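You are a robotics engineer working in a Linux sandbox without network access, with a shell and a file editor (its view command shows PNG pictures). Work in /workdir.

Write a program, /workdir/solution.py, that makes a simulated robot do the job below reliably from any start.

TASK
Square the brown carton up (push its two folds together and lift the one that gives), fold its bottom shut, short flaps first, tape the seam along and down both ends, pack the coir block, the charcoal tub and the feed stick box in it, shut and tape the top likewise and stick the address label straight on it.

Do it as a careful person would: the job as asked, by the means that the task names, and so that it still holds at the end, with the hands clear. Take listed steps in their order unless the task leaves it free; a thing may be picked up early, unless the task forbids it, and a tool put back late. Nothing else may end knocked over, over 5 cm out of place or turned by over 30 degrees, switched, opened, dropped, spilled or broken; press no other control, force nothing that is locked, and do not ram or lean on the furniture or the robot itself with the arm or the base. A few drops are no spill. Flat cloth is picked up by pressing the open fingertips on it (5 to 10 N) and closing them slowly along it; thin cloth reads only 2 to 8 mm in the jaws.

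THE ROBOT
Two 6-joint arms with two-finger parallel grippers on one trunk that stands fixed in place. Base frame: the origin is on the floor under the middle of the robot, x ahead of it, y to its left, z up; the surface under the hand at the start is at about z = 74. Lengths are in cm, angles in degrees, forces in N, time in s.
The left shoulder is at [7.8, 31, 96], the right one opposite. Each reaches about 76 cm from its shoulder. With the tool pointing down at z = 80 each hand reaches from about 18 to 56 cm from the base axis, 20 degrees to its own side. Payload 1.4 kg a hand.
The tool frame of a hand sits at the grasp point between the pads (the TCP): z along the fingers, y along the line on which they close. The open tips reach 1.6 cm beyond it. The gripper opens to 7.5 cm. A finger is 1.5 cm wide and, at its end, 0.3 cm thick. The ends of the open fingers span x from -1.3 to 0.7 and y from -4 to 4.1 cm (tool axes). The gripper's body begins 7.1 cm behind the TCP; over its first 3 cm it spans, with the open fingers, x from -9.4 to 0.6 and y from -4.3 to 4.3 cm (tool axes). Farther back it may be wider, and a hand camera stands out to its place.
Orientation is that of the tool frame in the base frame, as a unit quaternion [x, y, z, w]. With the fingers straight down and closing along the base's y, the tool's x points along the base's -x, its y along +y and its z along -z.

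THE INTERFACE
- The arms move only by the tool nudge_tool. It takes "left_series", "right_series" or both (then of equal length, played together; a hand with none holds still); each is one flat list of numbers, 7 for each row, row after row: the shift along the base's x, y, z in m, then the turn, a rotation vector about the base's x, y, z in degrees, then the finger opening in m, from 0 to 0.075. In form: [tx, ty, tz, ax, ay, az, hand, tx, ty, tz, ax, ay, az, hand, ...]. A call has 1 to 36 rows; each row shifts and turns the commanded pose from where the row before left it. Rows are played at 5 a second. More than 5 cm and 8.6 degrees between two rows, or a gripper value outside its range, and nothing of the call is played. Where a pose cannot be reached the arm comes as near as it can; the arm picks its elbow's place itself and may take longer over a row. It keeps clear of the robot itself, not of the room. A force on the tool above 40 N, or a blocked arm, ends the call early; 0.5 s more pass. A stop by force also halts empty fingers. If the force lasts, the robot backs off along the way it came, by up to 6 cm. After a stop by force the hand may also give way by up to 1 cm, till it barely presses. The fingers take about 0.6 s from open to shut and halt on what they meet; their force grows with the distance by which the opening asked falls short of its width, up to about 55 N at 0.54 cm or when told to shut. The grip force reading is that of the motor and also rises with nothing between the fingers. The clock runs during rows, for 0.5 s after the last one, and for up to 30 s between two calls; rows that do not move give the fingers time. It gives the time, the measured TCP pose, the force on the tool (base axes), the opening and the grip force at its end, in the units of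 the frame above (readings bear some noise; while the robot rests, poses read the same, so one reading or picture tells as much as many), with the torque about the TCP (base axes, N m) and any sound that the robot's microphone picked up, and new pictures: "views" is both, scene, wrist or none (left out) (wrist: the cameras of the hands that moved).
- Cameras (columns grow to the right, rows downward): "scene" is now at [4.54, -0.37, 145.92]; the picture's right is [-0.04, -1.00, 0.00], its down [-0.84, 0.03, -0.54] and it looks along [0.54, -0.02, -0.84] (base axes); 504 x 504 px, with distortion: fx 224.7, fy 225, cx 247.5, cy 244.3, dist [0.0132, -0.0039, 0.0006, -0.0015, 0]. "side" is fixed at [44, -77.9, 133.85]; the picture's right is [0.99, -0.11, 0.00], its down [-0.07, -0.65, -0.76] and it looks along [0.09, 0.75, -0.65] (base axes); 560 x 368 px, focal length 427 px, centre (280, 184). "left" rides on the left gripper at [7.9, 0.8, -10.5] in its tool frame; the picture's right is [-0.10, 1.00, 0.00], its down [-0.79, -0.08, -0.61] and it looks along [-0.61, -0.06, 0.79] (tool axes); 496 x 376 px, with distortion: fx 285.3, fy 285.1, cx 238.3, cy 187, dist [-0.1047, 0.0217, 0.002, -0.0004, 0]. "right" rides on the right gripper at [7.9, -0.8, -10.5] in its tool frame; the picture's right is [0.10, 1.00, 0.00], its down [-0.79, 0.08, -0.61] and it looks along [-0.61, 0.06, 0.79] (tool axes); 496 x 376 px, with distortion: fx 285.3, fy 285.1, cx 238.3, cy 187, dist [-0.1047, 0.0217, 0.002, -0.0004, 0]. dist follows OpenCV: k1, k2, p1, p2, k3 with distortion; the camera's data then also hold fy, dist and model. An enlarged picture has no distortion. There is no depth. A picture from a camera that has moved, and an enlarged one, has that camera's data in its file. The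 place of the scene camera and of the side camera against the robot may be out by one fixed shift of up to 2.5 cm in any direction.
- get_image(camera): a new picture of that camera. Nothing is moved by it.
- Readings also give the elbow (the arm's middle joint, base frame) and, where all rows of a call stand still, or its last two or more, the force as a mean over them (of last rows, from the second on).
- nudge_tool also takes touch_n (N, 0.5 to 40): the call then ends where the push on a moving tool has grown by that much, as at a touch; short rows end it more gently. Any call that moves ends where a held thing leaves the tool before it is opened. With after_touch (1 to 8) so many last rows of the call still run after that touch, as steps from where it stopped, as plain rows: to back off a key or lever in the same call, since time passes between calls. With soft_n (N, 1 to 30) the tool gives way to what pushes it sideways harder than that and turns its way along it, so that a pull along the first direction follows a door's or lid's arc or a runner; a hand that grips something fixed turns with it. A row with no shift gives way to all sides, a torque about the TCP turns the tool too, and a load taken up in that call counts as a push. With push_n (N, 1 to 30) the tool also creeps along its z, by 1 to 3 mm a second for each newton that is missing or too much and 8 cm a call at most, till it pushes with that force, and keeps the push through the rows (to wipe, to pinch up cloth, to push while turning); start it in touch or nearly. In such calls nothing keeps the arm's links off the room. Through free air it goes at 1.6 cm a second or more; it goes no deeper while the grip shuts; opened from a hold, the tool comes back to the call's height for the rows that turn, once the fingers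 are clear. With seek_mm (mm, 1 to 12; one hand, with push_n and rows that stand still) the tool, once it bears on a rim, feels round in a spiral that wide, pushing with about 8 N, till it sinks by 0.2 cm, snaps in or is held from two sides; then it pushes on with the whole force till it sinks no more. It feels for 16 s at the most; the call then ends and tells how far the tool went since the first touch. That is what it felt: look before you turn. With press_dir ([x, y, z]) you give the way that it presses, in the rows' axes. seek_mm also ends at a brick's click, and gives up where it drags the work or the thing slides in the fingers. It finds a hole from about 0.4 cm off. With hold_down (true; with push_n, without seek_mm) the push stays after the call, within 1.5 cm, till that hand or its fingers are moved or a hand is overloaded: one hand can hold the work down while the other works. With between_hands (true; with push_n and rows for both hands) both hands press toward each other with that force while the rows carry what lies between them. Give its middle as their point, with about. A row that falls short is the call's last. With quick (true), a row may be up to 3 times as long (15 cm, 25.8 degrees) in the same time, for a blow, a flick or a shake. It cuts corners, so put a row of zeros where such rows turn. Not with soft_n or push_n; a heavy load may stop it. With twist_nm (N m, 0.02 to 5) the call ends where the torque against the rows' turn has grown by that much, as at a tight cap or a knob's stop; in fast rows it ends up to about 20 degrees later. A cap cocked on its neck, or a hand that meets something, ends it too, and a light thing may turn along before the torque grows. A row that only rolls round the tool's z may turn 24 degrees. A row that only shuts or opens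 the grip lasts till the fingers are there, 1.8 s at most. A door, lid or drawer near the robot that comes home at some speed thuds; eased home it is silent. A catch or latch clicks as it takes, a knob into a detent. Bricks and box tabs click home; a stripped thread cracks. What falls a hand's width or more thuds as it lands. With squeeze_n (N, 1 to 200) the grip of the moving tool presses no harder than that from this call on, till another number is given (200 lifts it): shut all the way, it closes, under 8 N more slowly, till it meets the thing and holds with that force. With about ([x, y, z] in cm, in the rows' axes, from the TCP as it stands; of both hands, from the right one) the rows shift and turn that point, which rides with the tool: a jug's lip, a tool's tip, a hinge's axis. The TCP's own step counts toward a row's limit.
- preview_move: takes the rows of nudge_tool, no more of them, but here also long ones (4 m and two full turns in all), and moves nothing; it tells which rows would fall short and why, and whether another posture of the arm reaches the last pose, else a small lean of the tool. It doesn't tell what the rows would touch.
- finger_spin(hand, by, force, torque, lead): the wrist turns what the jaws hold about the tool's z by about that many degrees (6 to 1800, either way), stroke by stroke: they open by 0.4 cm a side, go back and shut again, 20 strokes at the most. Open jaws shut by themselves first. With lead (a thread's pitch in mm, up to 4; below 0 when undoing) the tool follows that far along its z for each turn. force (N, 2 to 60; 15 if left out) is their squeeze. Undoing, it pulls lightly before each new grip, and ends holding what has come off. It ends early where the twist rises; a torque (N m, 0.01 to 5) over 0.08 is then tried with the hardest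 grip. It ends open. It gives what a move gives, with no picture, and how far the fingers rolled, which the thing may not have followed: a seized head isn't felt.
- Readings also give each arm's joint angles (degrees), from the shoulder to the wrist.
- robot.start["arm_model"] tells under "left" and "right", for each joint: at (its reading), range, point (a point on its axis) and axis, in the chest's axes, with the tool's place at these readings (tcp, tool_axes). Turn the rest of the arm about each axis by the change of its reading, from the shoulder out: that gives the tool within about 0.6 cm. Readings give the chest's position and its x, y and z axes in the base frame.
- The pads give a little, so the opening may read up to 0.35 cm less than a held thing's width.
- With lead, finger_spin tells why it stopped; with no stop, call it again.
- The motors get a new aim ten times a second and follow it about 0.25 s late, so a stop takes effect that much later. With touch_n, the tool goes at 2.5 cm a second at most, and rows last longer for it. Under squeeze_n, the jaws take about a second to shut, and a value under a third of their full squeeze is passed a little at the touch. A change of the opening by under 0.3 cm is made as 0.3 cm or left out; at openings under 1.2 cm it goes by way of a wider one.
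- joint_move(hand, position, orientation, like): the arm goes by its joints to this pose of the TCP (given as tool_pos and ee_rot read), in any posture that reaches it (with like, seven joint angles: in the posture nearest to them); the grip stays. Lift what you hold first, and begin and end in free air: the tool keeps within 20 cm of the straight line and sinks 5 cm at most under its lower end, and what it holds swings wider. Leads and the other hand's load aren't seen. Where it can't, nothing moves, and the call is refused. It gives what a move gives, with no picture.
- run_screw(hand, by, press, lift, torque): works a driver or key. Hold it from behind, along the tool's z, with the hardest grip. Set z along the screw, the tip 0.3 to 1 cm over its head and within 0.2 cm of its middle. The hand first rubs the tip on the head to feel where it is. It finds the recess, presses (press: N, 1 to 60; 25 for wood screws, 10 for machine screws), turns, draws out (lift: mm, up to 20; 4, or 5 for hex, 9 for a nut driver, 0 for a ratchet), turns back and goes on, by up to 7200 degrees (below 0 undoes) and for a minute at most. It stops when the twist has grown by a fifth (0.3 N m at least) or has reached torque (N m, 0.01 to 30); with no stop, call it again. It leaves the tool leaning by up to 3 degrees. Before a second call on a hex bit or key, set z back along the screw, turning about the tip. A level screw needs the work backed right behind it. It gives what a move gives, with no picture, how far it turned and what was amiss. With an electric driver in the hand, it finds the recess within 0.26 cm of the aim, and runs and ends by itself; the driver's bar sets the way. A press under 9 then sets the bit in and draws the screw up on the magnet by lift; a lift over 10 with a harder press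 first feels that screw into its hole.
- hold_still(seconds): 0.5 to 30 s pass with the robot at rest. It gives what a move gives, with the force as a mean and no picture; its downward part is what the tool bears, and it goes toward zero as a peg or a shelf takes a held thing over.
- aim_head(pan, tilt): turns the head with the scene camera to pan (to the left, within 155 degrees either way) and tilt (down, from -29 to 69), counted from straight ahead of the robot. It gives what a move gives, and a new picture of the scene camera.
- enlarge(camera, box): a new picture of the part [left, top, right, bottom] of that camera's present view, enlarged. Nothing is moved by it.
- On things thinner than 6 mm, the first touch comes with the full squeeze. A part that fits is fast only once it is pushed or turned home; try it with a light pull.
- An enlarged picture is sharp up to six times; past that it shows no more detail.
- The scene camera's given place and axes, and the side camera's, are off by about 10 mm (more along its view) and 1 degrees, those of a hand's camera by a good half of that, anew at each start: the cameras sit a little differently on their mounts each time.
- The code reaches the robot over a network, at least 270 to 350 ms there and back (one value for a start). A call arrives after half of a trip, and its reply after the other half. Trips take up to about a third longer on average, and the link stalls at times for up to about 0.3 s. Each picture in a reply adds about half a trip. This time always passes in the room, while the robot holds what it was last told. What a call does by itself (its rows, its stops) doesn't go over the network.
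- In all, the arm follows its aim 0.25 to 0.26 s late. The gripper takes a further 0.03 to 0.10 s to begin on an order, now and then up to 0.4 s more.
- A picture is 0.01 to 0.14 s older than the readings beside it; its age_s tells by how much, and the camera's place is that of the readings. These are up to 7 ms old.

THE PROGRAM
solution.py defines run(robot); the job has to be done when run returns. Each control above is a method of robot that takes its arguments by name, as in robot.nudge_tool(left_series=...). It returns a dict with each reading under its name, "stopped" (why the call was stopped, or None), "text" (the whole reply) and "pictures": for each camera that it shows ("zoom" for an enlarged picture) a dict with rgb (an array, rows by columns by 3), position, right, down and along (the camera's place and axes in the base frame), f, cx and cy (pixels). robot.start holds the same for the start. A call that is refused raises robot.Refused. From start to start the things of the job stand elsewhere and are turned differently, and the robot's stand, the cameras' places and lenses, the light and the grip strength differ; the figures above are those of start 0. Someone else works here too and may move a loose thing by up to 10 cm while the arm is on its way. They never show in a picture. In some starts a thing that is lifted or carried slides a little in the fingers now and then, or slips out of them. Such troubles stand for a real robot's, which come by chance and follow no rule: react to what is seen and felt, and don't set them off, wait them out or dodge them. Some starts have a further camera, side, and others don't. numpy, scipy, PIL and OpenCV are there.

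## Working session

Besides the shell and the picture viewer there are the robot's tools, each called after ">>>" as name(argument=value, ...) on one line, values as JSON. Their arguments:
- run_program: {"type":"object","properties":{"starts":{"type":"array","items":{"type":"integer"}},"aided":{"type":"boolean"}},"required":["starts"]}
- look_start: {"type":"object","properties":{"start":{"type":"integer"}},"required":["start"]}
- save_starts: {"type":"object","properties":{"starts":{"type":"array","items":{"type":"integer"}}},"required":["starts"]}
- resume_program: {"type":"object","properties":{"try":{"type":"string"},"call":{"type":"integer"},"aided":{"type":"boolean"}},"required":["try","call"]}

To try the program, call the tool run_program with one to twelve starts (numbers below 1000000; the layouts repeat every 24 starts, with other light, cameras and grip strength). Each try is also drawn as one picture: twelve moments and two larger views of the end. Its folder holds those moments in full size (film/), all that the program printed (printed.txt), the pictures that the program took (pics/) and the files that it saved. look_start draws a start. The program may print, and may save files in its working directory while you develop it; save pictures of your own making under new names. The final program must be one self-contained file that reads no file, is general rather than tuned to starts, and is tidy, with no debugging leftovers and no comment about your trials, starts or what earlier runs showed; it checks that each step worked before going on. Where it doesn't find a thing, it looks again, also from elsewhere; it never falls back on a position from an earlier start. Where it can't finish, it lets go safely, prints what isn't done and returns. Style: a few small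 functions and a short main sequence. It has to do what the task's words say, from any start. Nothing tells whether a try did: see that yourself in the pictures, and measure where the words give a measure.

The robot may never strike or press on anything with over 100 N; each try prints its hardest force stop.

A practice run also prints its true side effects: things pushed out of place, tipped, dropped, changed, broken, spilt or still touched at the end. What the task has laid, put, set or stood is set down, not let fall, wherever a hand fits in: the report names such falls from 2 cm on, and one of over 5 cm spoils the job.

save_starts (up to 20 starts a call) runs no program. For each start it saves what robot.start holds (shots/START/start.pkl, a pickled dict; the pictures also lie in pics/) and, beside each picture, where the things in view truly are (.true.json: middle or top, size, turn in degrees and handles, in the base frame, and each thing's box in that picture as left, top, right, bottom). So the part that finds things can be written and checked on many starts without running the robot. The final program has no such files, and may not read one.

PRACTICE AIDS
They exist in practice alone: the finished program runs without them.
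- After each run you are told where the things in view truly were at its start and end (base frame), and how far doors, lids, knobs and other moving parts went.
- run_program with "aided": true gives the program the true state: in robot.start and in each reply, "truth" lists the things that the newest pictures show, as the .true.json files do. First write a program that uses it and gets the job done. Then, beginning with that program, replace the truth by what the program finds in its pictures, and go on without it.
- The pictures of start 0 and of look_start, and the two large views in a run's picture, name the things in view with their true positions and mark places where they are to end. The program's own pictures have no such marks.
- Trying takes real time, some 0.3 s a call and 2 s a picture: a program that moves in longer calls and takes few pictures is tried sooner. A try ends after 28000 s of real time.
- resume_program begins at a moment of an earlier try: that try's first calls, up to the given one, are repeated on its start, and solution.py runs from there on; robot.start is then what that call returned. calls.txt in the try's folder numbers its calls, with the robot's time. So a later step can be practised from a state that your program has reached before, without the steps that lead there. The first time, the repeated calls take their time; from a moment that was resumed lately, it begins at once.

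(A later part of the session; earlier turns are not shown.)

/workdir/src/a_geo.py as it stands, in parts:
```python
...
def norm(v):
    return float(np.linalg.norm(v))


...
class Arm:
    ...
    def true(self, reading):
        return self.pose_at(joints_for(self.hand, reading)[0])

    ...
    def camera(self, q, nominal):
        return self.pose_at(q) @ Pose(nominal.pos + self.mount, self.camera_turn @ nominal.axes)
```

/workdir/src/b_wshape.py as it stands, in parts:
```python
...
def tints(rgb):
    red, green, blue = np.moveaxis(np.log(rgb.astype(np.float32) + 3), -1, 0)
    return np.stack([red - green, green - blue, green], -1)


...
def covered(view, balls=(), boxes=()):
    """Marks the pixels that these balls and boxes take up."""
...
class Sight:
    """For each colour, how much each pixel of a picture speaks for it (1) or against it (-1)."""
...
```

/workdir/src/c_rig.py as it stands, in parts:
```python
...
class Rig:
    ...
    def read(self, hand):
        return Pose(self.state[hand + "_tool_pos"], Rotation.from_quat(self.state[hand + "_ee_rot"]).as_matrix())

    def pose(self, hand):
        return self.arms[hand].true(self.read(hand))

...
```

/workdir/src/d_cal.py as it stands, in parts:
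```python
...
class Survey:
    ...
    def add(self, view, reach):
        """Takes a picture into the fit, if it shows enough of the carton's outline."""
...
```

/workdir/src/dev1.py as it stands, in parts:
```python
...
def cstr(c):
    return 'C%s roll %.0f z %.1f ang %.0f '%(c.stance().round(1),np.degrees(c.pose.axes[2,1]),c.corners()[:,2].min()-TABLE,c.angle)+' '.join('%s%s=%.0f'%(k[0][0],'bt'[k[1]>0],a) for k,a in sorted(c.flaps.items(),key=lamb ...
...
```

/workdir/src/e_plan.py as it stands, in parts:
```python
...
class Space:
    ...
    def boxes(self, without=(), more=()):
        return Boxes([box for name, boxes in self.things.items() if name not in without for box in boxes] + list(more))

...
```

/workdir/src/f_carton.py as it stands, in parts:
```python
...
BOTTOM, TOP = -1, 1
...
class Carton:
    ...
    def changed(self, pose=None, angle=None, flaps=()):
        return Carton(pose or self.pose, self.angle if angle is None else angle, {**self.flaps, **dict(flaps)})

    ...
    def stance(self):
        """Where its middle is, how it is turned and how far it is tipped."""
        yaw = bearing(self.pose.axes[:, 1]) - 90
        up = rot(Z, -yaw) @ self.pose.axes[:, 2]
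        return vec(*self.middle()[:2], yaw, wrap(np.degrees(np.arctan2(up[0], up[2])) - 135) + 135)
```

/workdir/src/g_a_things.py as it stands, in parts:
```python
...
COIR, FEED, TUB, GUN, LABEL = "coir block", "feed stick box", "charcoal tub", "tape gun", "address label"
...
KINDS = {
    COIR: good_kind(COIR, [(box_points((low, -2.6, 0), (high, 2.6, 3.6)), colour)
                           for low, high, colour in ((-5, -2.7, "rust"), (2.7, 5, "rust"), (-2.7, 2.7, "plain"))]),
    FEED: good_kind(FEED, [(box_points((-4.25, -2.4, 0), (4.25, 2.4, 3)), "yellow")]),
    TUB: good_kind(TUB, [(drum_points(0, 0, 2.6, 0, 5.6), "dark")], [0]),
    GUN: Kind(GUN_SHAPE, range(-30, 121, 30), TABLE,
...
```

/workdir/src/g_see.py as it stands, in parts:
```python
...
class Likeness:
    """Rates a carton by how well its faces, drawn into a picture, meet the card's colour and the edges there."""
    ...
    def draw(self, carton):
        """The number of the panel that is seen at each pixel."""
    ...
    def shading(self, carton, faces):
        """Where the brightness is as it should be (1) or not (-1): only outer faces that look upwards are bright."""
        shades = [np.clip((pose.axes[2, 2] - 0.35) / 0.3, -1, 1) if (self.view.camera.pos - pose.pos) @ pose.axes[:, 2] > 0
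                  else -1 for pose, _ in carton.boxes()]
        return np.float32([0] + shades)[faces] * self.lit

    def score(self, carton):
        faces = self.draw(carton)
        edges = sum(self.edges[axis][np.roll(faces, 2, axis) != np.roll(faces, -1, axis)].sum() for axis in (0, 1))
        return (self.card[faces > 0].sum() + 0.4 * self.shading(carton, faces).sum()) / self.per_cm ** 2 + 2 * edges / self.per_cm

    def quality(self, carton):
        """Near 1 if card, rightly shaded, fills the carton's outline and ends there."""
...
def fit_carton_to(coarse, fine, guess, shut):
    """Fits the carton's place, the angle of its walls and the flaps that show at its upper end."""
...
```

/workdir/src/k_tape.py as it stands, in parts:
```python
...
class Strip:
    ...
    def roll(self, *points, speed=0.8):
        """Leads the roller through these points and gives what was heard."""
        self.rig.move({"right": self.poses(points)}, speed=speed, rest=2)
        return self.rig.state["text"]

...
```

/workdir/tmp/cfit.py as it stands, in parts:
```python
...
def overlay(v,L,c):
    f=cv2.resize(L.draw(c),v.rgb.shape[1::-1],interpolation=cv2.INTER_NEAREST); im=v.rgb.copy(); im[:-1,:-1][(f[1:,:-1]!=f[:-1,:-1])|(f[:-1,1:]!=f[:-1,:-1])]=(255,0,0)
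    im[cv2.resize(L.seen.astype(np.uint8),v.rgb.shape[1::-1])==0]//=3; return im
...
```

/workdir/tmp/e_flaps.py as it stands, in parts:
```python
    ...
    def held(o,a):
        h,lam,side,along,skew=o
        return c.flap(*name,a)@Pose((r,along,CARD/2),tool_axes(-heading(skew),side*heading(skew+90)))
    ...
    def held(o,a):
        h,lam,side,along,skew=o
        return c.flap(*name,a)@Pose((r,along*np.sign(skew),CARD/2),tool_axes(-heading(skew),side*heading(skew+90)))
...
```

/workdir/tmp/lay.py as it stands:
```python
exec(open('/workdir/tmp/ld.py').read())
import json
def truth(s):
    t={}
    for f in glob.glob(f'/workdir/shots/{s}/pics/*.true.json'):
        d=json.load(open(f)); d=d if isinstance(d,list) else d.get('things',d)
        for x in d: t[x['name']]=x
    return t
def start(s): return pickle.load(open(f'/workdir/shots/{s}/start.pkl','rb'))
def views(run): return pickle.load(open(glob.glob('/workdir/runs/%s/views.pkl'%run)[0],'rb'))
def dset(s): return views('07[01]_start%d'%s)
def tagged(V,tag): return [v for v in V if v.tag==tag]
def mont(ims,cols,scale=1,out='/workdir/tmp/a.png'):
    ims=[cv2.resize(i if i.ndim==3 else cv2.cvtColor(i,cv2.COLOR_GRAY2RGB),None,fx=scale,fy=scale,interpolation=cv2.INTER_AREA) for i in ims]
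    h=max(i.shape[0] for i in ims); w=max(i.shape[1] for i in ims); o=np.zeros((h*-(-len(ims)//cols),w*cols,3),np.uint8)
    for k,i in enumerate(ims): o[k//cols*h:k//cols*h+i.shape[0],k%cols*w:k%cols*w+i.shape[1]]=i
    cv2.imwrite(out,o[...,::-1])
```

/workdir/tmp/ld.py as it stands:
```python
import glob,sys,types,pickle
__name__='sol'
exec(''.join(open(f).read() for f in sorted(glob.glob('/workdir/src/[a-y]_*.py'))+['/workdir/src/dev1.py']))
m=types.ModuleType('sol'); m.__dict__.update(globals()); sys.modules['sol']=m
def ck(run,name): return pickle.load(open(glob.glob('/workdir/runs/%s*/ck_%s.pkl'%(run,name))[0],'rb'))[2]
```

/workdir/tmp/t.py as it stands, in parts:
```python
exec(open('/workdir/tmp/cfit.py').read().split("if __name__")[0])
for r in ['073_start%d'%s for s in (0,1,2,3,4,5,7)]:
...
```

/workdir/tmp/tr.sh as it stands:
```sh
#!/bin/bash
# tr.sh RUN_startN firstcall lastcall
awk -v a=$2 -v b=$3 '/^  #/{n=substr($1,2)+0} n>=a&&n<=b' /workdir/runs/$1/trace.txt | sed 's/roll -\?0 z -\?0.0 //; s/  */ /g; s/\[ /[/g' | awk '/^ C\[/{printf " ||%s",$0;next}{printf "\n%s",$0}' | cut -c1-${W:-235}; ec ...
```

```bash
cd /workdir; W=230 tmp/tr.sh 084_start16 116 165; grep -h "err" runs/084_start16/log.txt | head -12
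```

```text
 #116 t421 crease:1698 trav. R tip[40.8 -16. 100.1] lag[-0.2 0. 0.1] F[-5. -1. -2.] w2.99 || C[47.5 -24.3 29.7 90. ] roll 0 z -0.1 ang 85 bb=-6
 #118 t424 crease:1700 _mv2. R tip[42.3 -15.3 96. ] lag[-0.1 -0. 0.2] F[0. -0. 2.] w2.99 || C[47.5 -24.3 29.7 90. ] roll 0 z -0.1 ang 85 bb=-6
 #119 t425 crease:1701 pinc. R tip[42.3 -15.3 95.9] lag[-0.1 -0. 0.1] F[-2. 1. -0.] w0.26 || C[47.7 -24.7 29.7 90. ] roll -0 z -0.1 ang 85 bb=-6
 #120 t430 crease:1702 _mv2. R tip[43.6 -18.1 94.7] lag[-0. -0. 0.1] F[-3. -1. 2.] w0.26 || C[47.7 -24.7 29.3 89.9] roll 0 z -0.1 ang 85 bb=-6 fb=-2 lb=44
 #121 t432 crease:1703 _mv2. R tip[43. -16.7 95.6] lag[-0.1 0.1 0.1] F[5. -0. 3.] w0.26 || C[47.7 -24.5 30. 90. ] ang 84 bb=-6 lb=24
 #122 t434 crease:1704 set_. R tip[43. -16.7 95.6] lag[-0.1 0.1 0.1] F[2. 0. 1.] w1.96 || C[47.8 -24.6 30.2 90. ] roll 0 z -0.1 ang 84 bb=-6 lb=20
 #123 t435 crease:1705 _mv2. R tip[42.3 -19. 99.1] lag[-0.1 -0. -0.2] F[-5. 2. -3.] w1.96 || C[47.8 -24.6 30.2 90. ] roll 0 z -0.1 ang 84 bb=-6 lb=20
 #125 t442 see_carton:1344 park. R tip[19. -58.7 98.5] lag[0. 0.1 0. ] F[-1. 1. 1.] w1.96 || C[47.8 -24.6 30.1 90.1] roll 0 z -0.1 ang 84 
 saw C[47.9 -25.4 30.1 90. ] ang 84 bb=-4 lb=3 rb=3 q0.84 err [0.1 -0.8 0. -0.1] ang -0 
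 > fold a flap right 45 2 20 1 room 1.4 0s
 #128 t457 crease:1698 trav. R tip[50.2 -35.9 100.1] lag[-0.2 0. 0. ] F[7. -1. 3.] w2.96 || C[47.8 -24.6 30.2 90. ] roll 0 z -0.1 ang 84 bb=-6 lb=20
 #130 t460 crease:1700 _mv2. R tip[51.8 -35.5 95.9] lag[-0.1 0. 0.1] F[3. -0. 2.] w2.96 || C[47.8 -24.6 30.2 90. ] roll -0 z -0.1 ang 84 bb=-6 lb=20
 #131 t462 crease:1701 pinc. R tip[51.7 -35.5 95.9] lag[-0.2 0. 0. ] F[-3. 1. -0.] w0.26 || C[47.8 -24.8 30.5 89.9] roll -0 z -0.1 ang 84 bb=-6 lb=20 rb=2
 #132 t466 crease:1702 _mv2. R tip[50.7 -32.6 94.5] lag[-0. 0.2 -0. ] F[1. -0. 1.] w0.26 || C[48. -24.5 31.1 90. ] roll -0 z -0.1 ang 83 bb=-6 lb=20 rb=44
 #133 t468 crease:1703 _mv2. R tip[51.2 -34.1 95.4] lag[-0.1 0. -0. ] F[-4. 0. -0.] w0.26 || C[48. -24.6 30.9 90. ] roll -0 z -0.1 ang 84 bb=-6 lb=20 rb=22
 #134 t470 crease:1704 set_. R tip[51.2 -34.1 95.3] lag[-0.1 -0. -0.1] F[2. 0. -1.] w1.96 || C[48. -24.6 30.8 90. ] roll -0 z -0.1 ang 84 bb=-6 lb=20 rb=20
 #135 t471 crease:1705 _mv2. R tip[49.1 -33.2 99.2] lag[-0.1 0. -0.1] F[1. 1. -1.] w1.96 || C[48. -24.6 30.8 90. ] roll -0 z -0.1 ang 84 bb=-6 lb=20 rb=20
 #137 t478 see_carton:1344 park. R tip[18.9 -58.8 98.5] lag[-0.1 0. 0. ] F[-2. 3. -2.] w1.96 || C[47.9 -24.6 31. 89.9] roll 0 z -0.1 ang 84 rb=20
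 saw C[48.2 -25.4 30.8 90. ] ang 83 bb=-3 lb=3 rb=22 q0.91 err [0.3 -0.8 -0.2 0.1] ang -0 
 > push a flap in (array([0.6, -0.5, -0.7]), array([-0.7, 0.1, -0.7])) room 1.4 0s
 no push a flap in (array([0.6, 0.5, -0.7]), array([-0.8, 0.2, -0.6])) [-0.54 -0.34 0.08 1.88 2.5 2.22]
 no push a flap in (array([0.6, 0.6, -0.5]), array([-0.5, 0.8, 0.4])) [-0.9 -0.73 -0.61 -0.42 1.38 1.47]
Trouble: found no way to push a flap in.
 #140 t490 back_off:2338 let_. L tip[24.2 41.7 97.2] lag[-0.1 0.1 0. ] F[1. 0. -1.] w4.45 || C[47.9 -24.6 31. 89.9] roll 0 z -0.1 ang 84 rb=20
 #141 t491 withdraw:880 _mv2. L tip[24.2 41.8 97.2] lag[-0.1 0.1 -0.1] F[-2. -1. -1.] w4.45 || C[47.9 -24.6 31. 89.9] roll 0 z -0.1 ang 84 rb=20
 #142 t492 back_off:2338 let_. R tip[18.9 -58.8 98.4] lag[-0.1 0. -0.1] F[0. -2. 0.] w3.47 || C[47.9 -24.6 31. 89.9] roll 0 z -0.1 ang 84 rb=20
 #143 t494 withdraw:880 _mv2. R tip[18.7 -58.6 99.8] lag[-0.1 0. -0.1] F[-1. 1. -3.] w3.47 || C[47.9 -24.6 31. 89.9] roll 0 z -0.1 ang 84 rb=20
 saw C[48. -25.4 31.3 90. ] ang 83 bb=-4 lb=3 rb=22 q0.92 err [0.1 -0.8 0.3 0.1] ang -1 
 > fold a flap right 45 0 -20 -1 room 1.6 0s
 #147 t509 crease:1698 trav. R tip[41.2 -16.8 100. ] lag[-0.2 -0. -0. ] F[-3. -0. -1.] w2.96 || C[48. -24.6 30.8 90. ] roll 0 z -0.1 ang 84 bb=-6 lb=20 rb=20
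 #149 t512 crease:1700 _mv2. R tip[42.5 -16.3 95.9] lag[-0.2 -0.4 0.1] F[-4. -4. 3.] w2.98 || C[46.3 -22.2 18.6 89.9] roll -1 z -0.1 ang 86 bb=-6 lb=54 rb=20
 #150 t514 crease:1701 pinc. R tip[42.8 -16.3 96. ] lag[0.1 -0.4 0.1] F[-3. -3. 4.] w0.00 || C[46. -21.3 18.4 90.4] roll -5 z -0.0 ang 86 bb=-6 lb=57 rb=20
Trouble: the right hand did not get hold of the flap.
 #151 t515 back_off:2338 let_. L tip[24.2 41.7 97.2] lag[-0. 0.1 -0. ] F[2. 1. 1.] w5.97 || C[46. -21.3 18.4 90.4] roll -5 z -0.0 ang 86 bb=-6 lb=57 rb=20
 #152 t516 withdraw:880 _mv2. L tip[24. 41.8 97.1] lag[-0.1 0. -0.1] F[3. -1. 1.] w5.97 || C[46. -21.3 18.4 90.4] roll -5 z -0.0 ang 86 bb=-6 lb=57 rb=20
 #153 t518 back_off:2338 let_. R tip[42.9 -16.3 96. ] lag[0.2 -0.3 0.2] F[1. -1. 5.] w1.50 || C[45.8 -20.7 18.3 90.4] roll -7 z -0.0 ang 86 bb=-6 lb=58 rb=20
 #154 t520 withdraw:880 _mv2. R tip[41.8 -16.9 101.6] lag[-0.1 -0.1 -0.3] F[0. 1. -1.] w1.50 || C[46.2 -22.2 18.7 90. ] roll 0 z -0.1 ang 86 bb=-6 lb=31 rb=20
 #155 t526 back_off:2345 park. R tip[19. -58.8 98.5] lag[0.1 0. 0. ] F[-1. -0. 0.] w1.50 || C[46.2 -22.2 18.7 90. ] roll -0 z -0.1 ang 86 rb=20
 saw C[46.5 -23.1 19. 90. ] ang 85 bb=-3 lb=4 rb=22 q0.94 err [0.3 -0.9 0.3 -0. ] ang -1 
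 > fold a flap right 45 0 -20 -1 room 1.4 0s
 #159 t540 crease:1698 trav. R tip[41.8 -13.4 100. ] lag[-0.1 0.1 -0. ] F[-5. -2. -4.] w2.99 || C[46.2 -22.2 18.7 90. ] roll 0 z -0.1 ang 86 bb=-6 lb=31 rb=20
 #161 t543 crease:1700 _mv2. R tip[43.3 -12.7 95.9] lag[-0. 0.1 0. ] F[-0. -0. 2.] w2.99 || C[46.2 -22.2 18.7 90. ] roll 0 z -0.1 ang 86 bb=-6 lb=33 rb=20
 #162 t544 crease:1701 pinc. R tip[43.3 -12.7 95.8] lag[-0. 0.1 0. ] F[-1. -1. 0.] w0.00 || C[46.2 -22.2 18.7 90. ] roll 0 z -0.1 ang 86 bb=-6 lb=32 rb=20
Trouble: the right hand did not get hold of the flap.
 #163 t546 back_off:2338 let_. L tip[24.1 41.9 97.1] lag[-0.1 0.1 -0.1] F[-2. -1. -1.] w7.46 || C[46.2 -22.2 18.7 90. ] roll 0 z -0.1 ang 86 bb=-6 lb=32 rb=20
 #164 t547 withdraw:880 _mv2. L tip[24. 41.9 97.1] lag[-0.1 0. -0.1] F[2. 0. 1.] w7.46 || C[46.2 -22.2 18.7 90. ] roll 0 z -0.1 ang 86 bb=-6 lb=32 rb=20
 #165 t548 back_off:2338 let_. R tip[43.2 -12.8 95.8] lag[-0.1 0. -0.1] F[0. 0. 0.] w1.50 || C[46.2 -22.2 18.7 90. ] roll 0 z -0.1 ang 86 bb=-6 lb=32 rb=20

    look_round:1191  coir b P(44.5,0.4,74.0;-5) err [-1.5 -2.2] -1
    look_round:1191  feed s P(55.2,9.4,74.0;98) err [-1.1 -2.6] -2
    look_round:1191  charco P(42.6,10.3,74.0;10) err [-1.3 -2.2] -0
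    look_round:1191  addres P(64.5,3.0,81.5;-5) err [-2.2 -2.4] 2
    look_round:1191  coir b P(45.0,-2.5,74.0;117) err [-1.  -5.1] -59
    look_round:1191  feed s P(57.4,11.1,74.0;101) err [ 1.  -0.9] 2
    look_round:1191  charco P(44.4,11.3,74.0;15) err [ 0.5 -1.2] -0
    look_round:1191  addres P(66.9,3.9,81.5;-6) err [ 0.2 -1.5] 1
    confirm:1138  tape g P(55.0,-49.3,74.0;19) err [ 0.3 -0.7] 0
    confirm:1138  tape g P(55.6,-49.1,74.0;19) err [ 0.9 -0.5] 0
    locate:1104  tape g P(40.2,-62.6,74.0;37) err [ 0.1 -0.1] 2
    saw C[ 51.9 -29.2  -7.7   0. ] roll 0 z -0.0 ang 27  q0.87  err [ 0.7 -1.  -0.2  0.2] ang -3 
```

```bash
cd /workdir; cat tmp/q.py tmp/cfit.py | head -70; cat src/b_wshape.py
```

```text
exec(open('/workdir/tmp/lay.py').read())
def parts(v,edge=19.5):
    b=[(v.places[n]@bx,h) for n in(COIR,GUN) if n in v.places and n not in[x[0] for x in v.held.values()] for bx,h in KINDS[n].boxes]
    L=Likeness(Sight(v,covered(v,v.balls,b)),edge,1.5); c=v.fit
    faces,band=L.draw(c),np.ones((2*int(L.per_cm)+1,)*2,np.uint8); ins=np.uint8(faces>0)
    share=lambda part,wrong:(wrong[part>0]>.3).sum()/(20+(part*L.seen).sum())
    return L,faces,(share(ins-cv2.erode(ins,band),-L.card),share(cv2.dilate(ins,band)-ins,L.card),share(ins,-L.shading(c,faces)))
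if len(sys.argv)>2:
  ims=[]
  for v in views(sys.argv[1]):
    if hasattr(v,'fit') and str(v.call) in sys.argv[2:]:
        L,faces,p=parts(v); print(v.call,np.round(p,2),v.grey.round(2)); g=lambda a:np.uint8(np.clip(a*127+127,0,255))
        ed=cv2.morphologyEx(faces,cv2.MORPH_GRADIENT,np.ones((2,2)))>0
        def o(a): a=cv2.cvtColor(g(a),cv2.COLOR_GRAY2RGB); a[ed]=(255,0,0); return a
        ims+=[cv2.resize(v.rgb,faces.shape[::-1]),o(L.card),o(L.shading(v.fit,faces))]
  mont(ims,3,1.1)
exec(open('/workdir/tmp/lay.py').read())
def overlay(v,L,c):
    f=cv2.resize(L.draw(c),v.rgb.shape[1::-1],interpolation=cv2.INTER_NEAREST); im=v.rgb.copy(); im[:-1,:-1][(f[1:,:-1]!=f[:-1,:-1])|(f[:-1,1:]!=f[:-1,:-1])]=(255,0,0)
    im[cv2.resize(L.seen.astype(np.uint8),v.rgb.shape[1::-1])==0]//=3; return im
def diff(c,t):
    fl=[k for k in c.flaps if abs(c.flaps[k]-t.flaps[k])>3.5]
    return '%s ang %+.0f '%((c.stance()-t.stance()).round(1),c.angle-t.angle)+' '.join('%s%s %.0f/%.0f'%(k[0][0],'bt'[k[1]>0],c.flaps[k],t.flaps[k]) for k in fl)
if __name__=='sol' and len(sys.argv)>1:
  ims=[]
  for r in sys.argv[1:]:
    job=pickle.load(open(glob.glob('runs/%s/ck_0.pkl'%r)[0],'rb'))[2]
    for v in views(r):
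        if hasattr(v,'true') and v.true.err<.4 and max(norm(v.hands[h].pos-PARK[h].pos) for h in SIDE)<6:
            t0=time.time(); s=Sight(v,covered(v,v.balls)); C,F=Likeness(s,job.edge,3),Likeness(s,job.edge,1.5)
            c=fit_carton_to(C,F,v.prior); print(r[4:],v.tag[:2],diff(c,v.true),'| prior',(v.prior.stance()-v.true.stance())[:3].round(1),'q %.2f t %.1f'%(F.quality(c),time.time()-t0)); ims.append(overlay(v,F,c))
  mont(ims[:12],4,.8)


# ---------------------------------------------------------------- finding things by colour and shape

# Red over green, green over blue and brightness, as logarithms, against the table's grey.
COLOURS = {"plain": [(0, 0, 0), (0, 0, -0.25)], "card": [(0.2, 0.28, -0.1), (0.22, 0.31, -0.7)],
           "rust": [(0.44, 0.44, -0.75), (0.39, 0.72, -0.3)], "yellow": [(0.15, 0.9, 0.05)],
           "green": [(-0.42, 0.26, -0.6)], "dark": [(-0.02, -0.05, -0.8)]}


def tints(rgb):
    red, green, blue = np.moveaxis(np.log(rgb.astype(np.float32) + 3), -1, 0)
    return np.stack([red - green, green - blue, green], -1)


def grey_tint(rgb):
    """The tint of the picture's bright, colourless parts."""
    pixels = rgb[::4, ::4].reshape(-1, 3)
    pixels = pixels[(pixels.max(1) < 250) & (pixels.max(1) > 0.6 * np.percentile(pixels.max(1), 90))]
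    tint = tints(pixels if len(pixels) else rgb[0])
    strength = abs(tint[:, :2]).sum(1)
    return np.median(tint[strength <= np.percentile(strength, 40)], 0)


def box_points(low, high):
    return np.array(list(product(*zip(low, high))), float)


def drum_points(x, y, radius, low, high):
    return np.array([vec(x, y, z) + radius * heading(a) for a in range(0, 360, 20) for z in (low, high)])


def outline(view, points):
    return cv2.convexHull(np.round(view.pixels(points)).astype(np.int32))


def covered(view, balls=(), boxes=()):
    """Marks the pixels that these balls and boxes take up."""
    mask = np.zeros(view.rgb.shape[:2], np.uint8)
    for ball in balls:
        depth = (view.camera.inverse() @ ball[:3])[2]
        if depth > ball[3] + 1.5:
            middle = tuple(int(value) for value in view.pixels(ball[:3]))
            cv2.circle(mask, middle, int(view.focal[0] * (1.15 * ball[3] + 0.4) / depth), 1, -1)
    for pose, half in boxes:
        cv2.fillConvexPoly(mask, outline(view, pose @ box_points(-half - 0.3, half + 0.3)), 1)
    return mask > 0


class Sight:
    """For each colour, how much each pixel of a picture speaks for it (1) or against it (-1)."""

    def __init__(self, view, hidden):
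        self.view, self.seen = view, ~hidden
        tint = tints(cv2.GaussianBlur(view.rgb, (0, 0), 0.8)) - view.grey
        tint[..., 2] = tint[..., 2].clip(-0.85, 0.1)
        apart = {name: np.min([np.linalg.norm((tint - shade) * (1, 0.7, 0.3), axis=2) for shade in shades], 0)
                 for name, shades in COLOURS.items()}
        self.evidence = {name: (np.min([apart[o] for o in apart if o != name], 0) - own).clip(-0.08, 0.08) / 0.08 * self.seen
                         for name, own in apart.items()}

    def paint(self, shape, pose):
        """The part of the picture that the shape takes up, and which of its parts lies at each pixel."""
        hulls = [outline(self.view, pose @ points) for points, _ in shape]
        corners = np.vstack(hulls)[:, 0]
        size = self.view.size.astype(int)
        low = np.clip(corners.min(0) - np.ptp(corners, axis=0) // 8, 0, size - 1)
        high = np.clip(corners.max(0) + np.ptp(corners, axis=0) // 8 + 1, low + 1, size)
        parts = np.zeros((high - low)[::-1], np.uint8)
        for number in np.argsort([-norm(pose @ points.mean(0) - self.view.camera.pos) for points, _ in shape]):
            cv2.fillConvexPoly(parts, hulls[number] - low.astype(np.int32), int(number) + 1)
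        return np.s_[low[1]:high[1], low[0]:high[0]], parts

    def score(self, shape, pose):
        window, parts = self.paint(shape, pose)
        return sum(self.evidence[colour][window][parts == number + 1].sum() for number, (_, colour) in enumerate(shape))

    def quality(self, shape, pose):
        """Near 1 if the shape is in plain view, filled with its colours, and its main colour ends at its outline."""
        window, parts = self.paint(shape, pose)
        shown = self.view.shows(self.view.pixels(pose @ np.vstack([points for points, _ in shape]))).mean()
        seen, area = self.seen[window], 1 + np.count_nonzero(parts) / max(shown, 0.1)
        rim = (cv2.dilate(parts, np.ones((1 + 2 * int(area ** 0.5 / 10),) * 2)) > 0) & (parts == 0) & seen
        spill = self.evidence[shape[0][1]][window][rim].clip(0).sum() / max(1, rim.sum())
        return 2 * self.score(shape, pose) / (np.count_nonzero(parts * seen) + area) - spill

    def refine(self, shape, place, step=1.0):
        """Climbs from (x, y, yaw, z) to where the shape fits best."""
        place, size = np.array(place, float), np.ptp(np.vstack([points for points, _ in shape]), axis=0).max()
        best = self.score(shape, level(*place))
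        while step > 0.03:
            trials = [place + step * vec(x, y, 150 * turn / size, 0) for x, y, turn in (*np.eye(3), *-np.eye(3))]
            scores = [self.score(shape, level(*trial)) for trial in trials]
            if max(scores) > best:
                place, best = trials[np.argmax(scores)], max(scores)
            else:
                step /= 2
        return level(*place)

    def find(self, shape, yaws, allowed, z=TABLE, least=0.35):
        """The shape's best fit among the patches of its main colour, or None."""
        main = np.vstack([points for points, colour in shape if colour == shape[0][1]])
        middle, size = (main.min(0) + main.max(0)) / 2, np.ptp(main, axis=0).max()
        pixels = np.argwhere(self.evidence[shape[0][1]][::3, ::3] > 0.3)[:, ::-1] * 3.0
        if not len(pixels):
            return None
        points = self.view.on_plane(pixels, Z * (z + middle[2]))[self.view.rays(pixels)[:, 2] < -0.15, :2]
        cells, counts = np.unique(np.round(points / (size / 4)), axis=0, return_counts=True)
        cells = np.unique(np.vstack([cells[counts > 3] + step for step in product((-1, 0, 1), repeat=2)]), axis=0)
        spots = [vec(*cell * size / 4, z) for cell in cells]
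        places = [vec(*(spot - rot(Z, yaw) @ middle)[:2], yaw, z) for spot in spots if allowed(spot) for yaw in yaws]
        places.sort(key=lambda place: -self.quality(shape, level(*place)))
        poses = []
        while places and len(poses) < 8:
            poses.append(self.refine(shape, places[0], size / 10))
            places = [place for place in places[1:] if norm(place[:2] - poses[-1].pos[:2]) > size / 2
                      or abs(wrap(place[2] - bearing(poses[-1].axes[:, 0]))) > 40 and len(poses) < 2]
        poses = [pose for pose in poses if allowed(pose @ middle) and self.quality(shape, pose) > least
                 and (len(yaws) == 1 or abs(wrap(bearing(pose.axes[:, 0]) - np.array(yaws))).min() < 30)]
        return max(poses, key=lambda pose: self.quality(shape, pose), default=None)
```

```bash
cd /workdir; cat > tmp/f1.py <<'E'
exec(open('/workdir/tmp/cfit.py').read().split("if __name__")[0])
ims=[]
for v in views('084_start16'):
    if hasattr(v,'fit') and v.call in(126,138,157):
        s=Sight(v,covered(v,v.balls)); F=Likeness(s,19.5,1.5); c=v.fit
        print(v.call,v.rgb.shape,cstr(c),'|',cstr(v.true),v.true.flaps['left',BOTTOM],v.prior.flaps['left',BOTTOM])
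        print([ (a,round(F.score(c.changed(flaps={('left',BOTTOM):a})),1)) for a in range(-6,40,4)])
        ims+=[v.rgb,overlay(v,F,c),overlay(v,F,c.changed(flaps={('left',BOTTOM):v.true.flaps['left',BOTTOM]}))]
mont(ims[:6],3,1.0)
E
python tmp/f1.py
```

```text
126 (504, 504, 3) C[ 47.9 -25.4  30.1  90. ] roll 0 z 0.0 ang 84 bb=-4 lb=3 rb=3 | C[ 47.8 -24.6  30.1  90.1] roll 0 z -0.1 ang 84  2.7760225896343247 22.5
[(-6, np.float64(905.4)), (-2, np.float64(914.7)), (2, np.float64(923.5)), (6, np.float64(922.5)), (10, np.float64(918.1)), (14, np.float64(914.7)), (18, np.float64(917.5)), (22, np.float64(907.7)), (26, np.float64(889.8)), (30, np.float64(878.2)), (34, np.float64(868.4)), (38, np.float64(860.4))]
138 (504, 504, 3) C[ 48.2 -25.4  30.8  90. ] roll 0 z 0.0 ang 83 bb=-3 lb=3 rb=22 | C[ 47.9 -24.6  31.   89.9] roll 0 z -0.1 ang 84 rb=20 3.2737636835003374 2.7760225896343247
[(-6, np.float64(863.0)), (-2, np.float64(871.8)), (2, np.float64(879.7)), (6, np.float64(880.5)), (10, np.float64(877.0)), (14, np.float64(874.4)), (18, np.float64(877.0)), (22, np.float64(865.5)), (26, np.float64(848.5)), (30, np.float64(839.0)), (34, np.float64(830.1)), (38, np.float64(822.2))]
157 (504, 504, 3) C[ 46.5 -23.1  19.   90. ] roll 0 z 0.0 ang 85 bb=-3 lb=4 rb=22 | C[ 46.2 -22.2  18.7  90. ] roll -0 z -0.1 ang 86 rb=20 4.185108050863662 2.9222625913861733
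[(-6, np.float64(940.8)), (-2, np.float64(947.3)), (2, np.float64(953.2)), (6, np.float64(953.5)), (10, np.float64(949.0)), (14, np.float64(943.2)), (18, np.float64(937.6)), (22, np.float64(932.1)), (26, np.float64(932.7)), (30, np.float64(932.4)), (34, np.float64(919.1)), (38, np.float64(904.2))]
```

View /workdir/tmp/a.png

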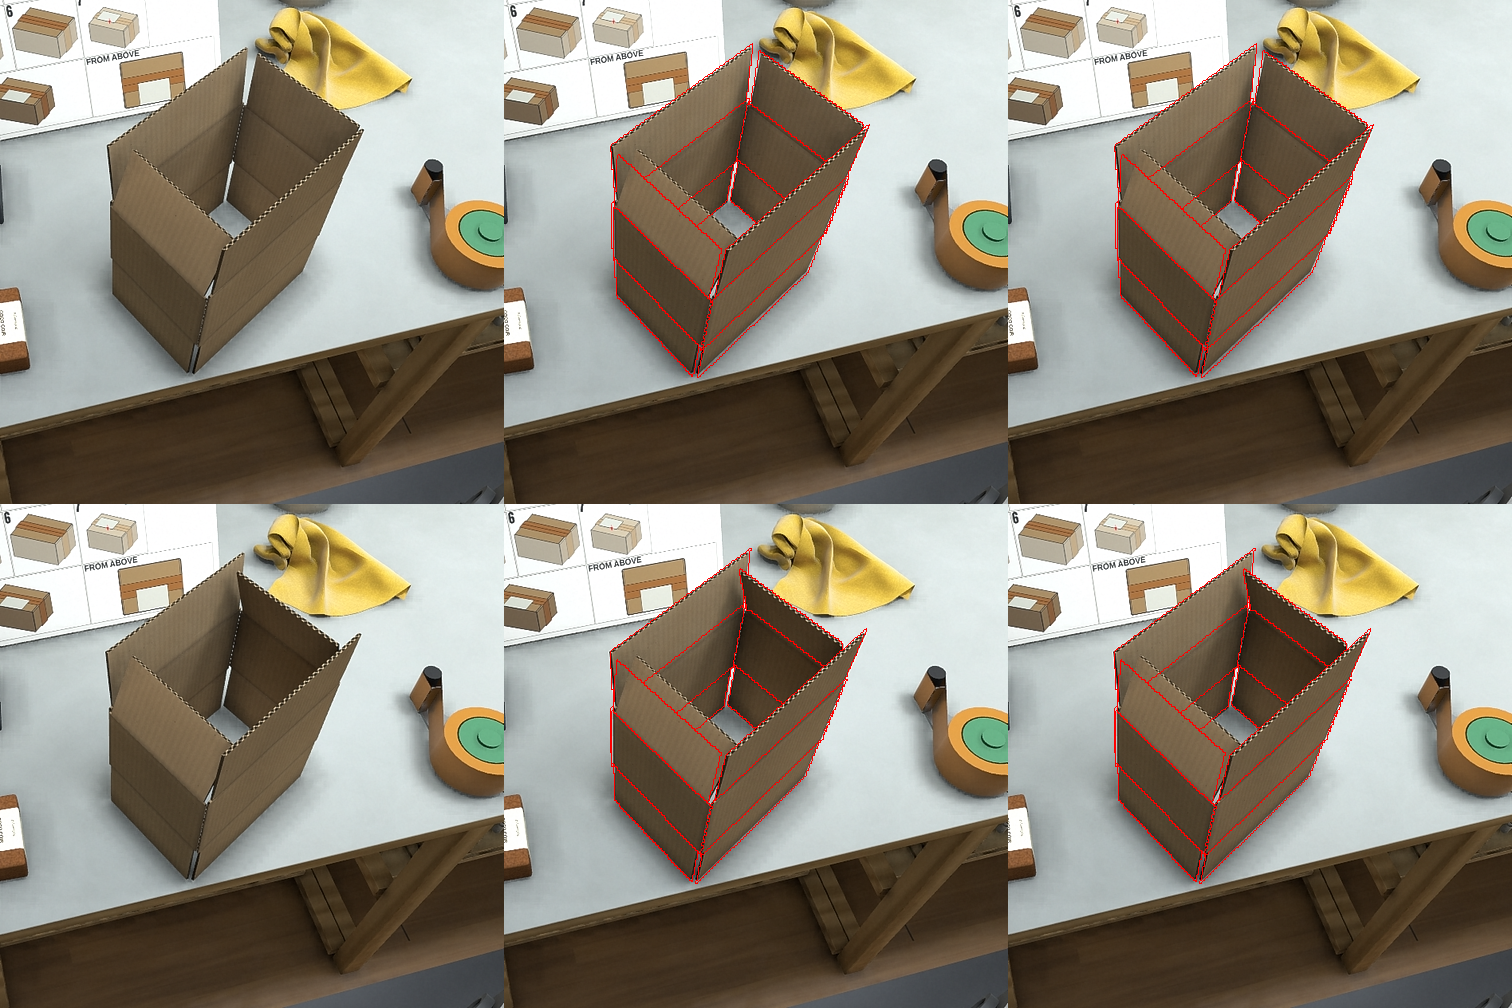

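```bash
cd /workdir; cat > tmp/mkset.py <<'E'
exec(open('/workdir/tmp/lay.py').read())
import re
out=[]
for d in sorted(glob.glob('runs/08[234]_start*')):
    if not glob.glob(d+'/views.pkl') or not glob.glob(d+'/ck_0.pkl'): continue
    edge=pickle.load(open(d+'/ck_0.pkl','rb'))[2].edge
    hist=[];n=0
    for l in open(d+'/trace.txt'):
        m=re.match(r'  #(\d+)',l)
        if m: n=int(m[1])
        elif l.startswith('         C['): hist.append((n,dict((k,float(a)) for k,a in re.findall(r'\b([bflr][bt])=(-?\d+)',l))))
    for v in pickle.load(open(d+'/views.pkl','rb')):
        if hasattr(v,'fit') and hasattr(v,'true') and v.true.err<.5 and v.tag.split()[0] in('3','4','5','10','11','12'):
            for k in v.true.flaps:
                if k not in v.true.obs:
                    key=k[0][0]+'bt'[k[1]>0]; h=[x[key] for n,x in hist if v.call-6<=n<v.call and key in x]
                    if h: v.true.flaps[k]=h[-1]; v.true.obs.add(k)
            v.edge=edge; v.run=d[5:]; v.truth=None; out.append(v)
print(len(out)); pickle.dump(out,open('tmp/set.pkl','wb'))
E
python tmp/mkset.py
cat > tmp/ev.py <<'E'
"""ev.py part parts [variant file]"""
exec(open('/workdir/tmp/lay.py').read())
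if len(sys.argv)>3: exec(open(sys.argv[3]).read())
V=pickle.load(open('tmp/set.pkl','rb'))[int(sys.argv[1])::int(sys.argv[2])]; R=[]
for v in V:
    b=[(v.places[n]@bx,h) for n in(COIR,GUN) if n in v.places and n not in[x[0] for x in v.held.values()] for bx,h in KINDS[n].boxes]
    s=Sight(v,covered(v,v.balls,b)); C,F=Likeness(s,v.edge,3),Likeness(s,v.edge,1.5)
    st=int(v.tag.split()[0]); c=fit_carton_to(C,F,v.prior,{BOTTOM} if st>6 else set()); end=TOP if st>6 else BOTTOM
    R.append((v.run,v.call,st,(c.stance()-v.true.stance())[:3],c.angle-v.true.angle,{k:(c.flaps[k],v.true.flaps[k],v.prior.flaps[k]) for k in c.flaps if k in v.true.obs and k[1]==end},F.quality(c)))
pickle.dump(R,open('tmp/ev_%s.pkl'%sys.argv[1],'wb'))
E
cat > tmp/evs.py <<'E'
import pickle,sys,numpy as np
R=sum((pickle.load(open('/workdir/tmp/ev_%s.pkl'%k,'rb')) for k in sys.argv[1:]),[])
print(len(R),'pos rms',np.sqrt(np.mean([r[3]**2 for r in R],0)).round(2),'ang',np.std([r[4] for r in R]).round(1),'q min',np.percentile([r[6] for r in R],(0,2,10,50)).round(2))
for w in('left','right','front','back'):
    e=np.array([a-b for r in R for k,(a,b,p) in r[5].items() if k[0]==w and(w in('front','back') or r[2] not in(5,12))]); print(w,len(e),'mean %.1f rms %.1f >5: %d >8: %d'%(e.mean(),np.sqrt((e**2).mean()),(abs(e)>5).sum(),(abs(e)>8).sum()))
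print(' | '.join('%s#%d s%d %s %.0f/%.0f(%.0f)'%(r[0].replace('_start',':'),r[1],r[2],k[0][0],a,b,p) for r in R for k,(a,b,p) in r[5].items() if abs(a-b)>7 and(k[0] in('front','back') or r[2] not in(5,12)))[:1500])
E
time (python tmp/ev.py 0 2 & python tmp/ev.py 1 2; wait); python tmp/evs.py 0 1
```

```text
283
283 pos rms [0.21 0.3  0.51] ang 0.5 q min [0.73 0.77 0.82 0.89]
left 151 mean -1.9 rms 5.8 >5: 10 >8: 9
right 184 mean -1.4 rms 1.9 >5: 1 >8: 0
front 225 mean -0.2 rms 1.7 >5: 1 >8: 0
back 281 mean -0.1 rms 1.5 >5: 1 >8: 0
082:1#111 s4 l 3/23(25) | 082:7#124 s4 l 4/20(22) | 084:16#138 s4 l 3/20(3) | 084:16#157 s4 l 4/31(3) | 084:16#180 s4 l 4/32(4) | 082:1#122 s4 l 5/23(3) | 084:16#126 s4 l 3/20(22) | 084:16#169 s4 l 4/32(4) | 084:16#191 s4 l 4/32(4)
real	7m37.048s
user	14m58.571s
sys	0m1.221s
```

```bash
cd /workdir; cat > tmp/var1.py <<'E'
_i=Likeness.__init__
def _init(self,sight,table_from,shrink):
    _i(self,sight,table_from,shrink)
    small = lambda image: cv2.resize(np.float32(image), None, fx=1 / shrink, fy=1 / shrink, interpolation=cv2.INTER_AREA)
    bright=tints(self.view.rgb)[...,2]
    self.rough=small(cv2.GaussianBlur(abs(bright-cv2.GaussianBlur(bright,(0,0),2)),(0,0),1))
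Likeness.__init__=_init
E
cat > tmp/f2.py <<'E'
exec(open('/workdir/tmp/lay.py').read()); exec(open('/workdir/tmp/var1.py').read())
V=pickle.load(open('tmp/set.pkl','rb')); ims=[]
for v in V:
    if (v.run,v.call) in(('084_start16',138),('082_start1',122),('082_start7',124)) or len(ims)<12 and v.tag[0]=='4' and v.call%23==0:
        F=Likeness(Sight(v,covered(v,v.balls)),v.edge,1.5); ims+=[cv2.resize(v.rgb,F.rough.shape[::-1]),np.uint8(np.clip(F.rough*1500,0,255))]
mont(ims[:16],4,1)
E
python tmp/f2.py
```

```text
(no output)
```

View /workdir/tmp/a.png

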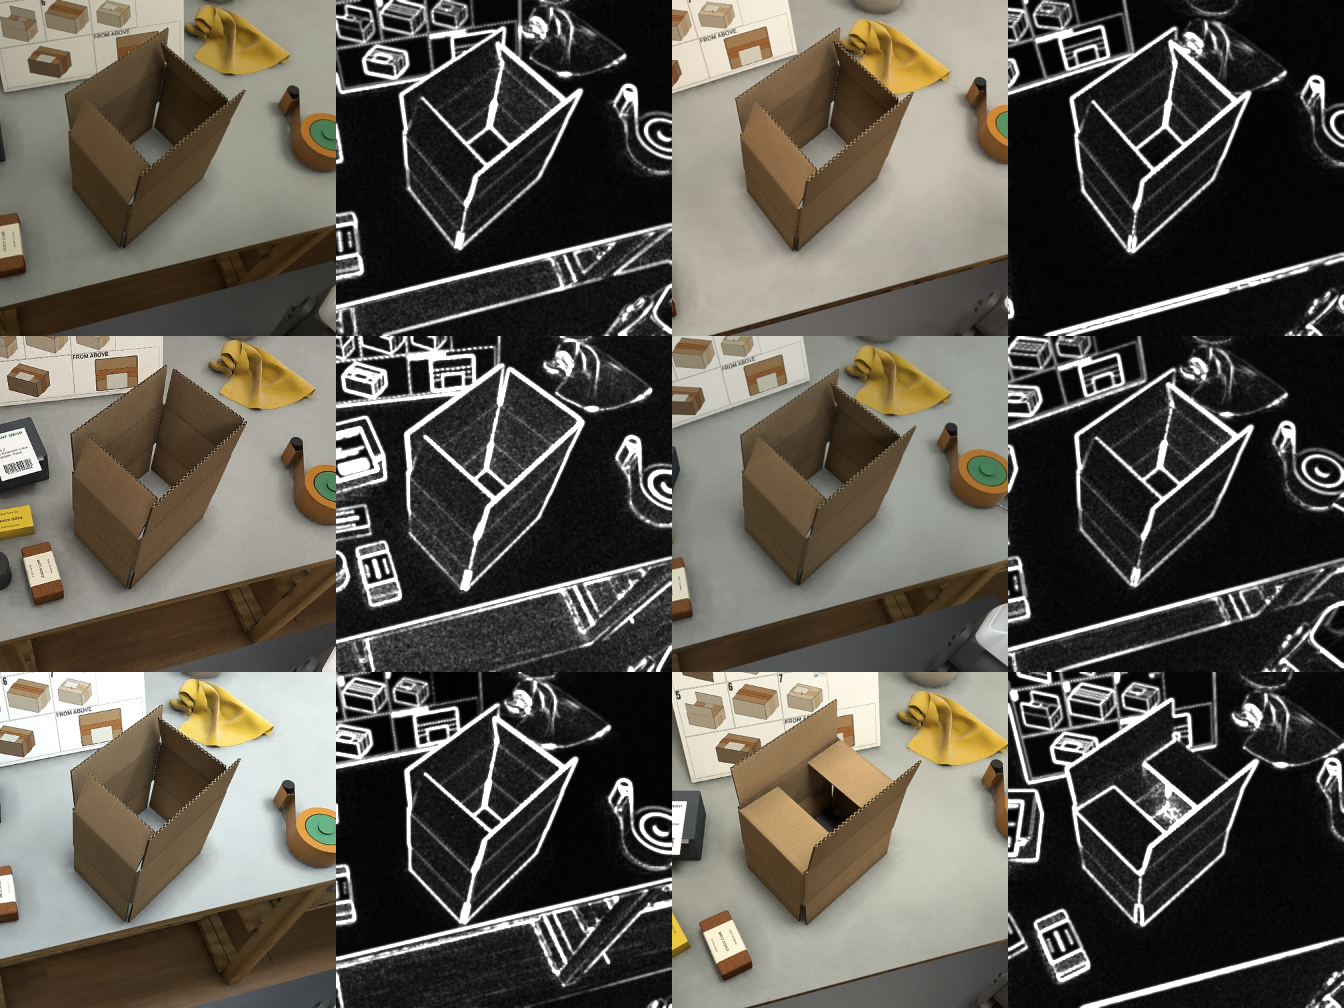

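```bash
cd /workdir; cat > tmp/var1.py <<'E'
def _score(self, carton):
    faces = self.draw(carton)
    edges = sum(self.edges[axis][np.roll(faces, 2, axis) != np.roll(faces, -1, axis)].sum() for axis in (0, 1))
    sh=self.shading(carton, faces)
    return (self.card[faces > 0].sum() + 0.4 * abs(self.lit)[faces>0].sum()+0.8*sh.clip(None,0).sum()) / self.per_cm ** 2 + 2 * edges / self.per_cm
Likeness.score=_score
E
cat tmp/var1.py > tmp/var2.py; cat >> tmp/var2.py <<'E'
_i=Likeness.__init__
def _init(self,sight,table_from,shrink):
    _i(self,sight,table_from,shrink)
    small = lambda image: cv2.resize(np.float32(image), None, fx=1 / shrink, fy=1 / shrink, interpolation=cv2.INTER_AREA)
    bright=tints(self.view.rgb)[...,2]
    rough=small(cv2.GaussianBlur(abs(bright-cv2.GaussianBlur(bright,(0,0),1.5)),(0,0),1))
    tint = cv2.GaussianBlur(small(tints(self.view.rgb) * (1.5, 1.5, 1)), (0, 0), 0.7)
    steps = [np.linalg.norm(np.roll(tint, 2, axis) - np.roll(tint, -1, axis), axis=2)+2*(rough-0.03).clip(0) for axis in (0, 1)]
    self.edges = [(step / (np.hypot(*steps) + 0.1) - 0.25) * self.seen / 3 for step in steps]
Likeness.__init__=_init
E
sed -i 's#pickle.dump(R,open(.tmp/ev_%s.pkl.%sys.argv\[1\]#pickle.dump(R,open("tmp/ev_%s.pkl"%(sys.argv[1]+(sys.argv[3][-4] if len(sys.argv)>3 else ""))#' tmp/ev.py
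time (python tmp/ev.py 0 2 tmp/var1.py & python tmp/ev.py 0 2 tmp/var2.py; wait); python tmp/evs.py 0;  python tmp/evs.py 01; python tmp/evs.py 02
```

```text
142 pos rms [0.22 0.3  0.51] ang 0.5 q min [0.73 0.77 0.82 0.89]
left 75 mean -2.1 rms 5.9 >5: 6 >8: 5
right 93 mean -1.4 rms 2.0 >5: 1 >8: 0
front 113 mean -0.2 rms 1.6 >5: 1 >8: 0
back 141 mean -0.1 rms 1.6 >5: 1 >8: 0
082:1#111 s4 l 3/23(25) | 082:7#124 s4 l 4/20(22) | 084:16#138 s4 l 3/20(3) | 084:16#157 s4 l 4/31(3) | 084:16#180 s4 l 4/32(4)
142 pos rms [0.21 0.3  0.51] ang 0.5 q min [0.73 0.77 0.82 0.89]
left 75 mean -1.0 rms 2.5 >5: 3 >8: 2
right 93 mean -1.4 rms 2.0 >5: 1 >8: 0
front 113 mean -0.7 rms 1.6 >5: 1 >8: 0
back 141 mean -0.1 rms 1.5 >5: 0 >8: 0
084:16#157 s4 l 19/31(3) | 084:16#180 s4 l 20/32(4)
142 pos rms [0.21 0.3  0.5 ] ang 0.5 q min [0.73 0.77 0.82 0.89]
left 75 mean -0.9 rms 2.3 >5: 2 >8: 2
right 93 mean -1.4 rms 1.9 >5: 1 >8: 0
front 113 mean -0.9 rms 1.6 >5: 0 >8: 0
back 141 mean -0.1 rms 1.4 >5: 0 >8: 0
084:16#157 s4 l 20/31(3) | 084:16#180 s4 l 20/32(4)
real	8m37.103s
user	16m55.214s
sys	0m1.354s
```

```bash
cd /workdir; cat tmp/var2.py > tmp/var3.py; cat >> tmp/var3.py <<'E'
def _sh(self, carton, faces):
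    shades = [np.interp(pose.axes[2, 2], (0.05, 0.25, 0.65, 0.9), (-1, 0, 0, 1)) if (self.view.camera.pos - pose.pos) @ pose.axes[:, 2] > 0
              else -1 for pose, _ in carton.boxes()]
    return np.float32([0] + shades)[faces] * self.lit
Likeness.shading=_sh
E
time (python tmp/ev.py 0 2 tmp/var3.py & python tmp/ev.py 1 2 tmp/var3.py; wait); python tmp/evs.py 03 13
```

```text
283 pos rms [0.21 0.31 0.49] ang 0.5 q min [0.73 0.79 0.83 0.89]
left 151 mean -0.5 rms 1.7 >5: 3 >8: 2
right 184 mean -1.4 rms 1.9 >5: 1 >8: 0
front 225 mean -0.5 rms 1.3 >5: 0 >8: 0
back 281 mean 0.0 rms 1.3 >5: 0 >8: 0
084:11#391 s11 l 45/54(54) | 084:12#133 s4 l 46/54(54)
real	9m9.631s
user	18m2.668s
sys	0m1.875s
```

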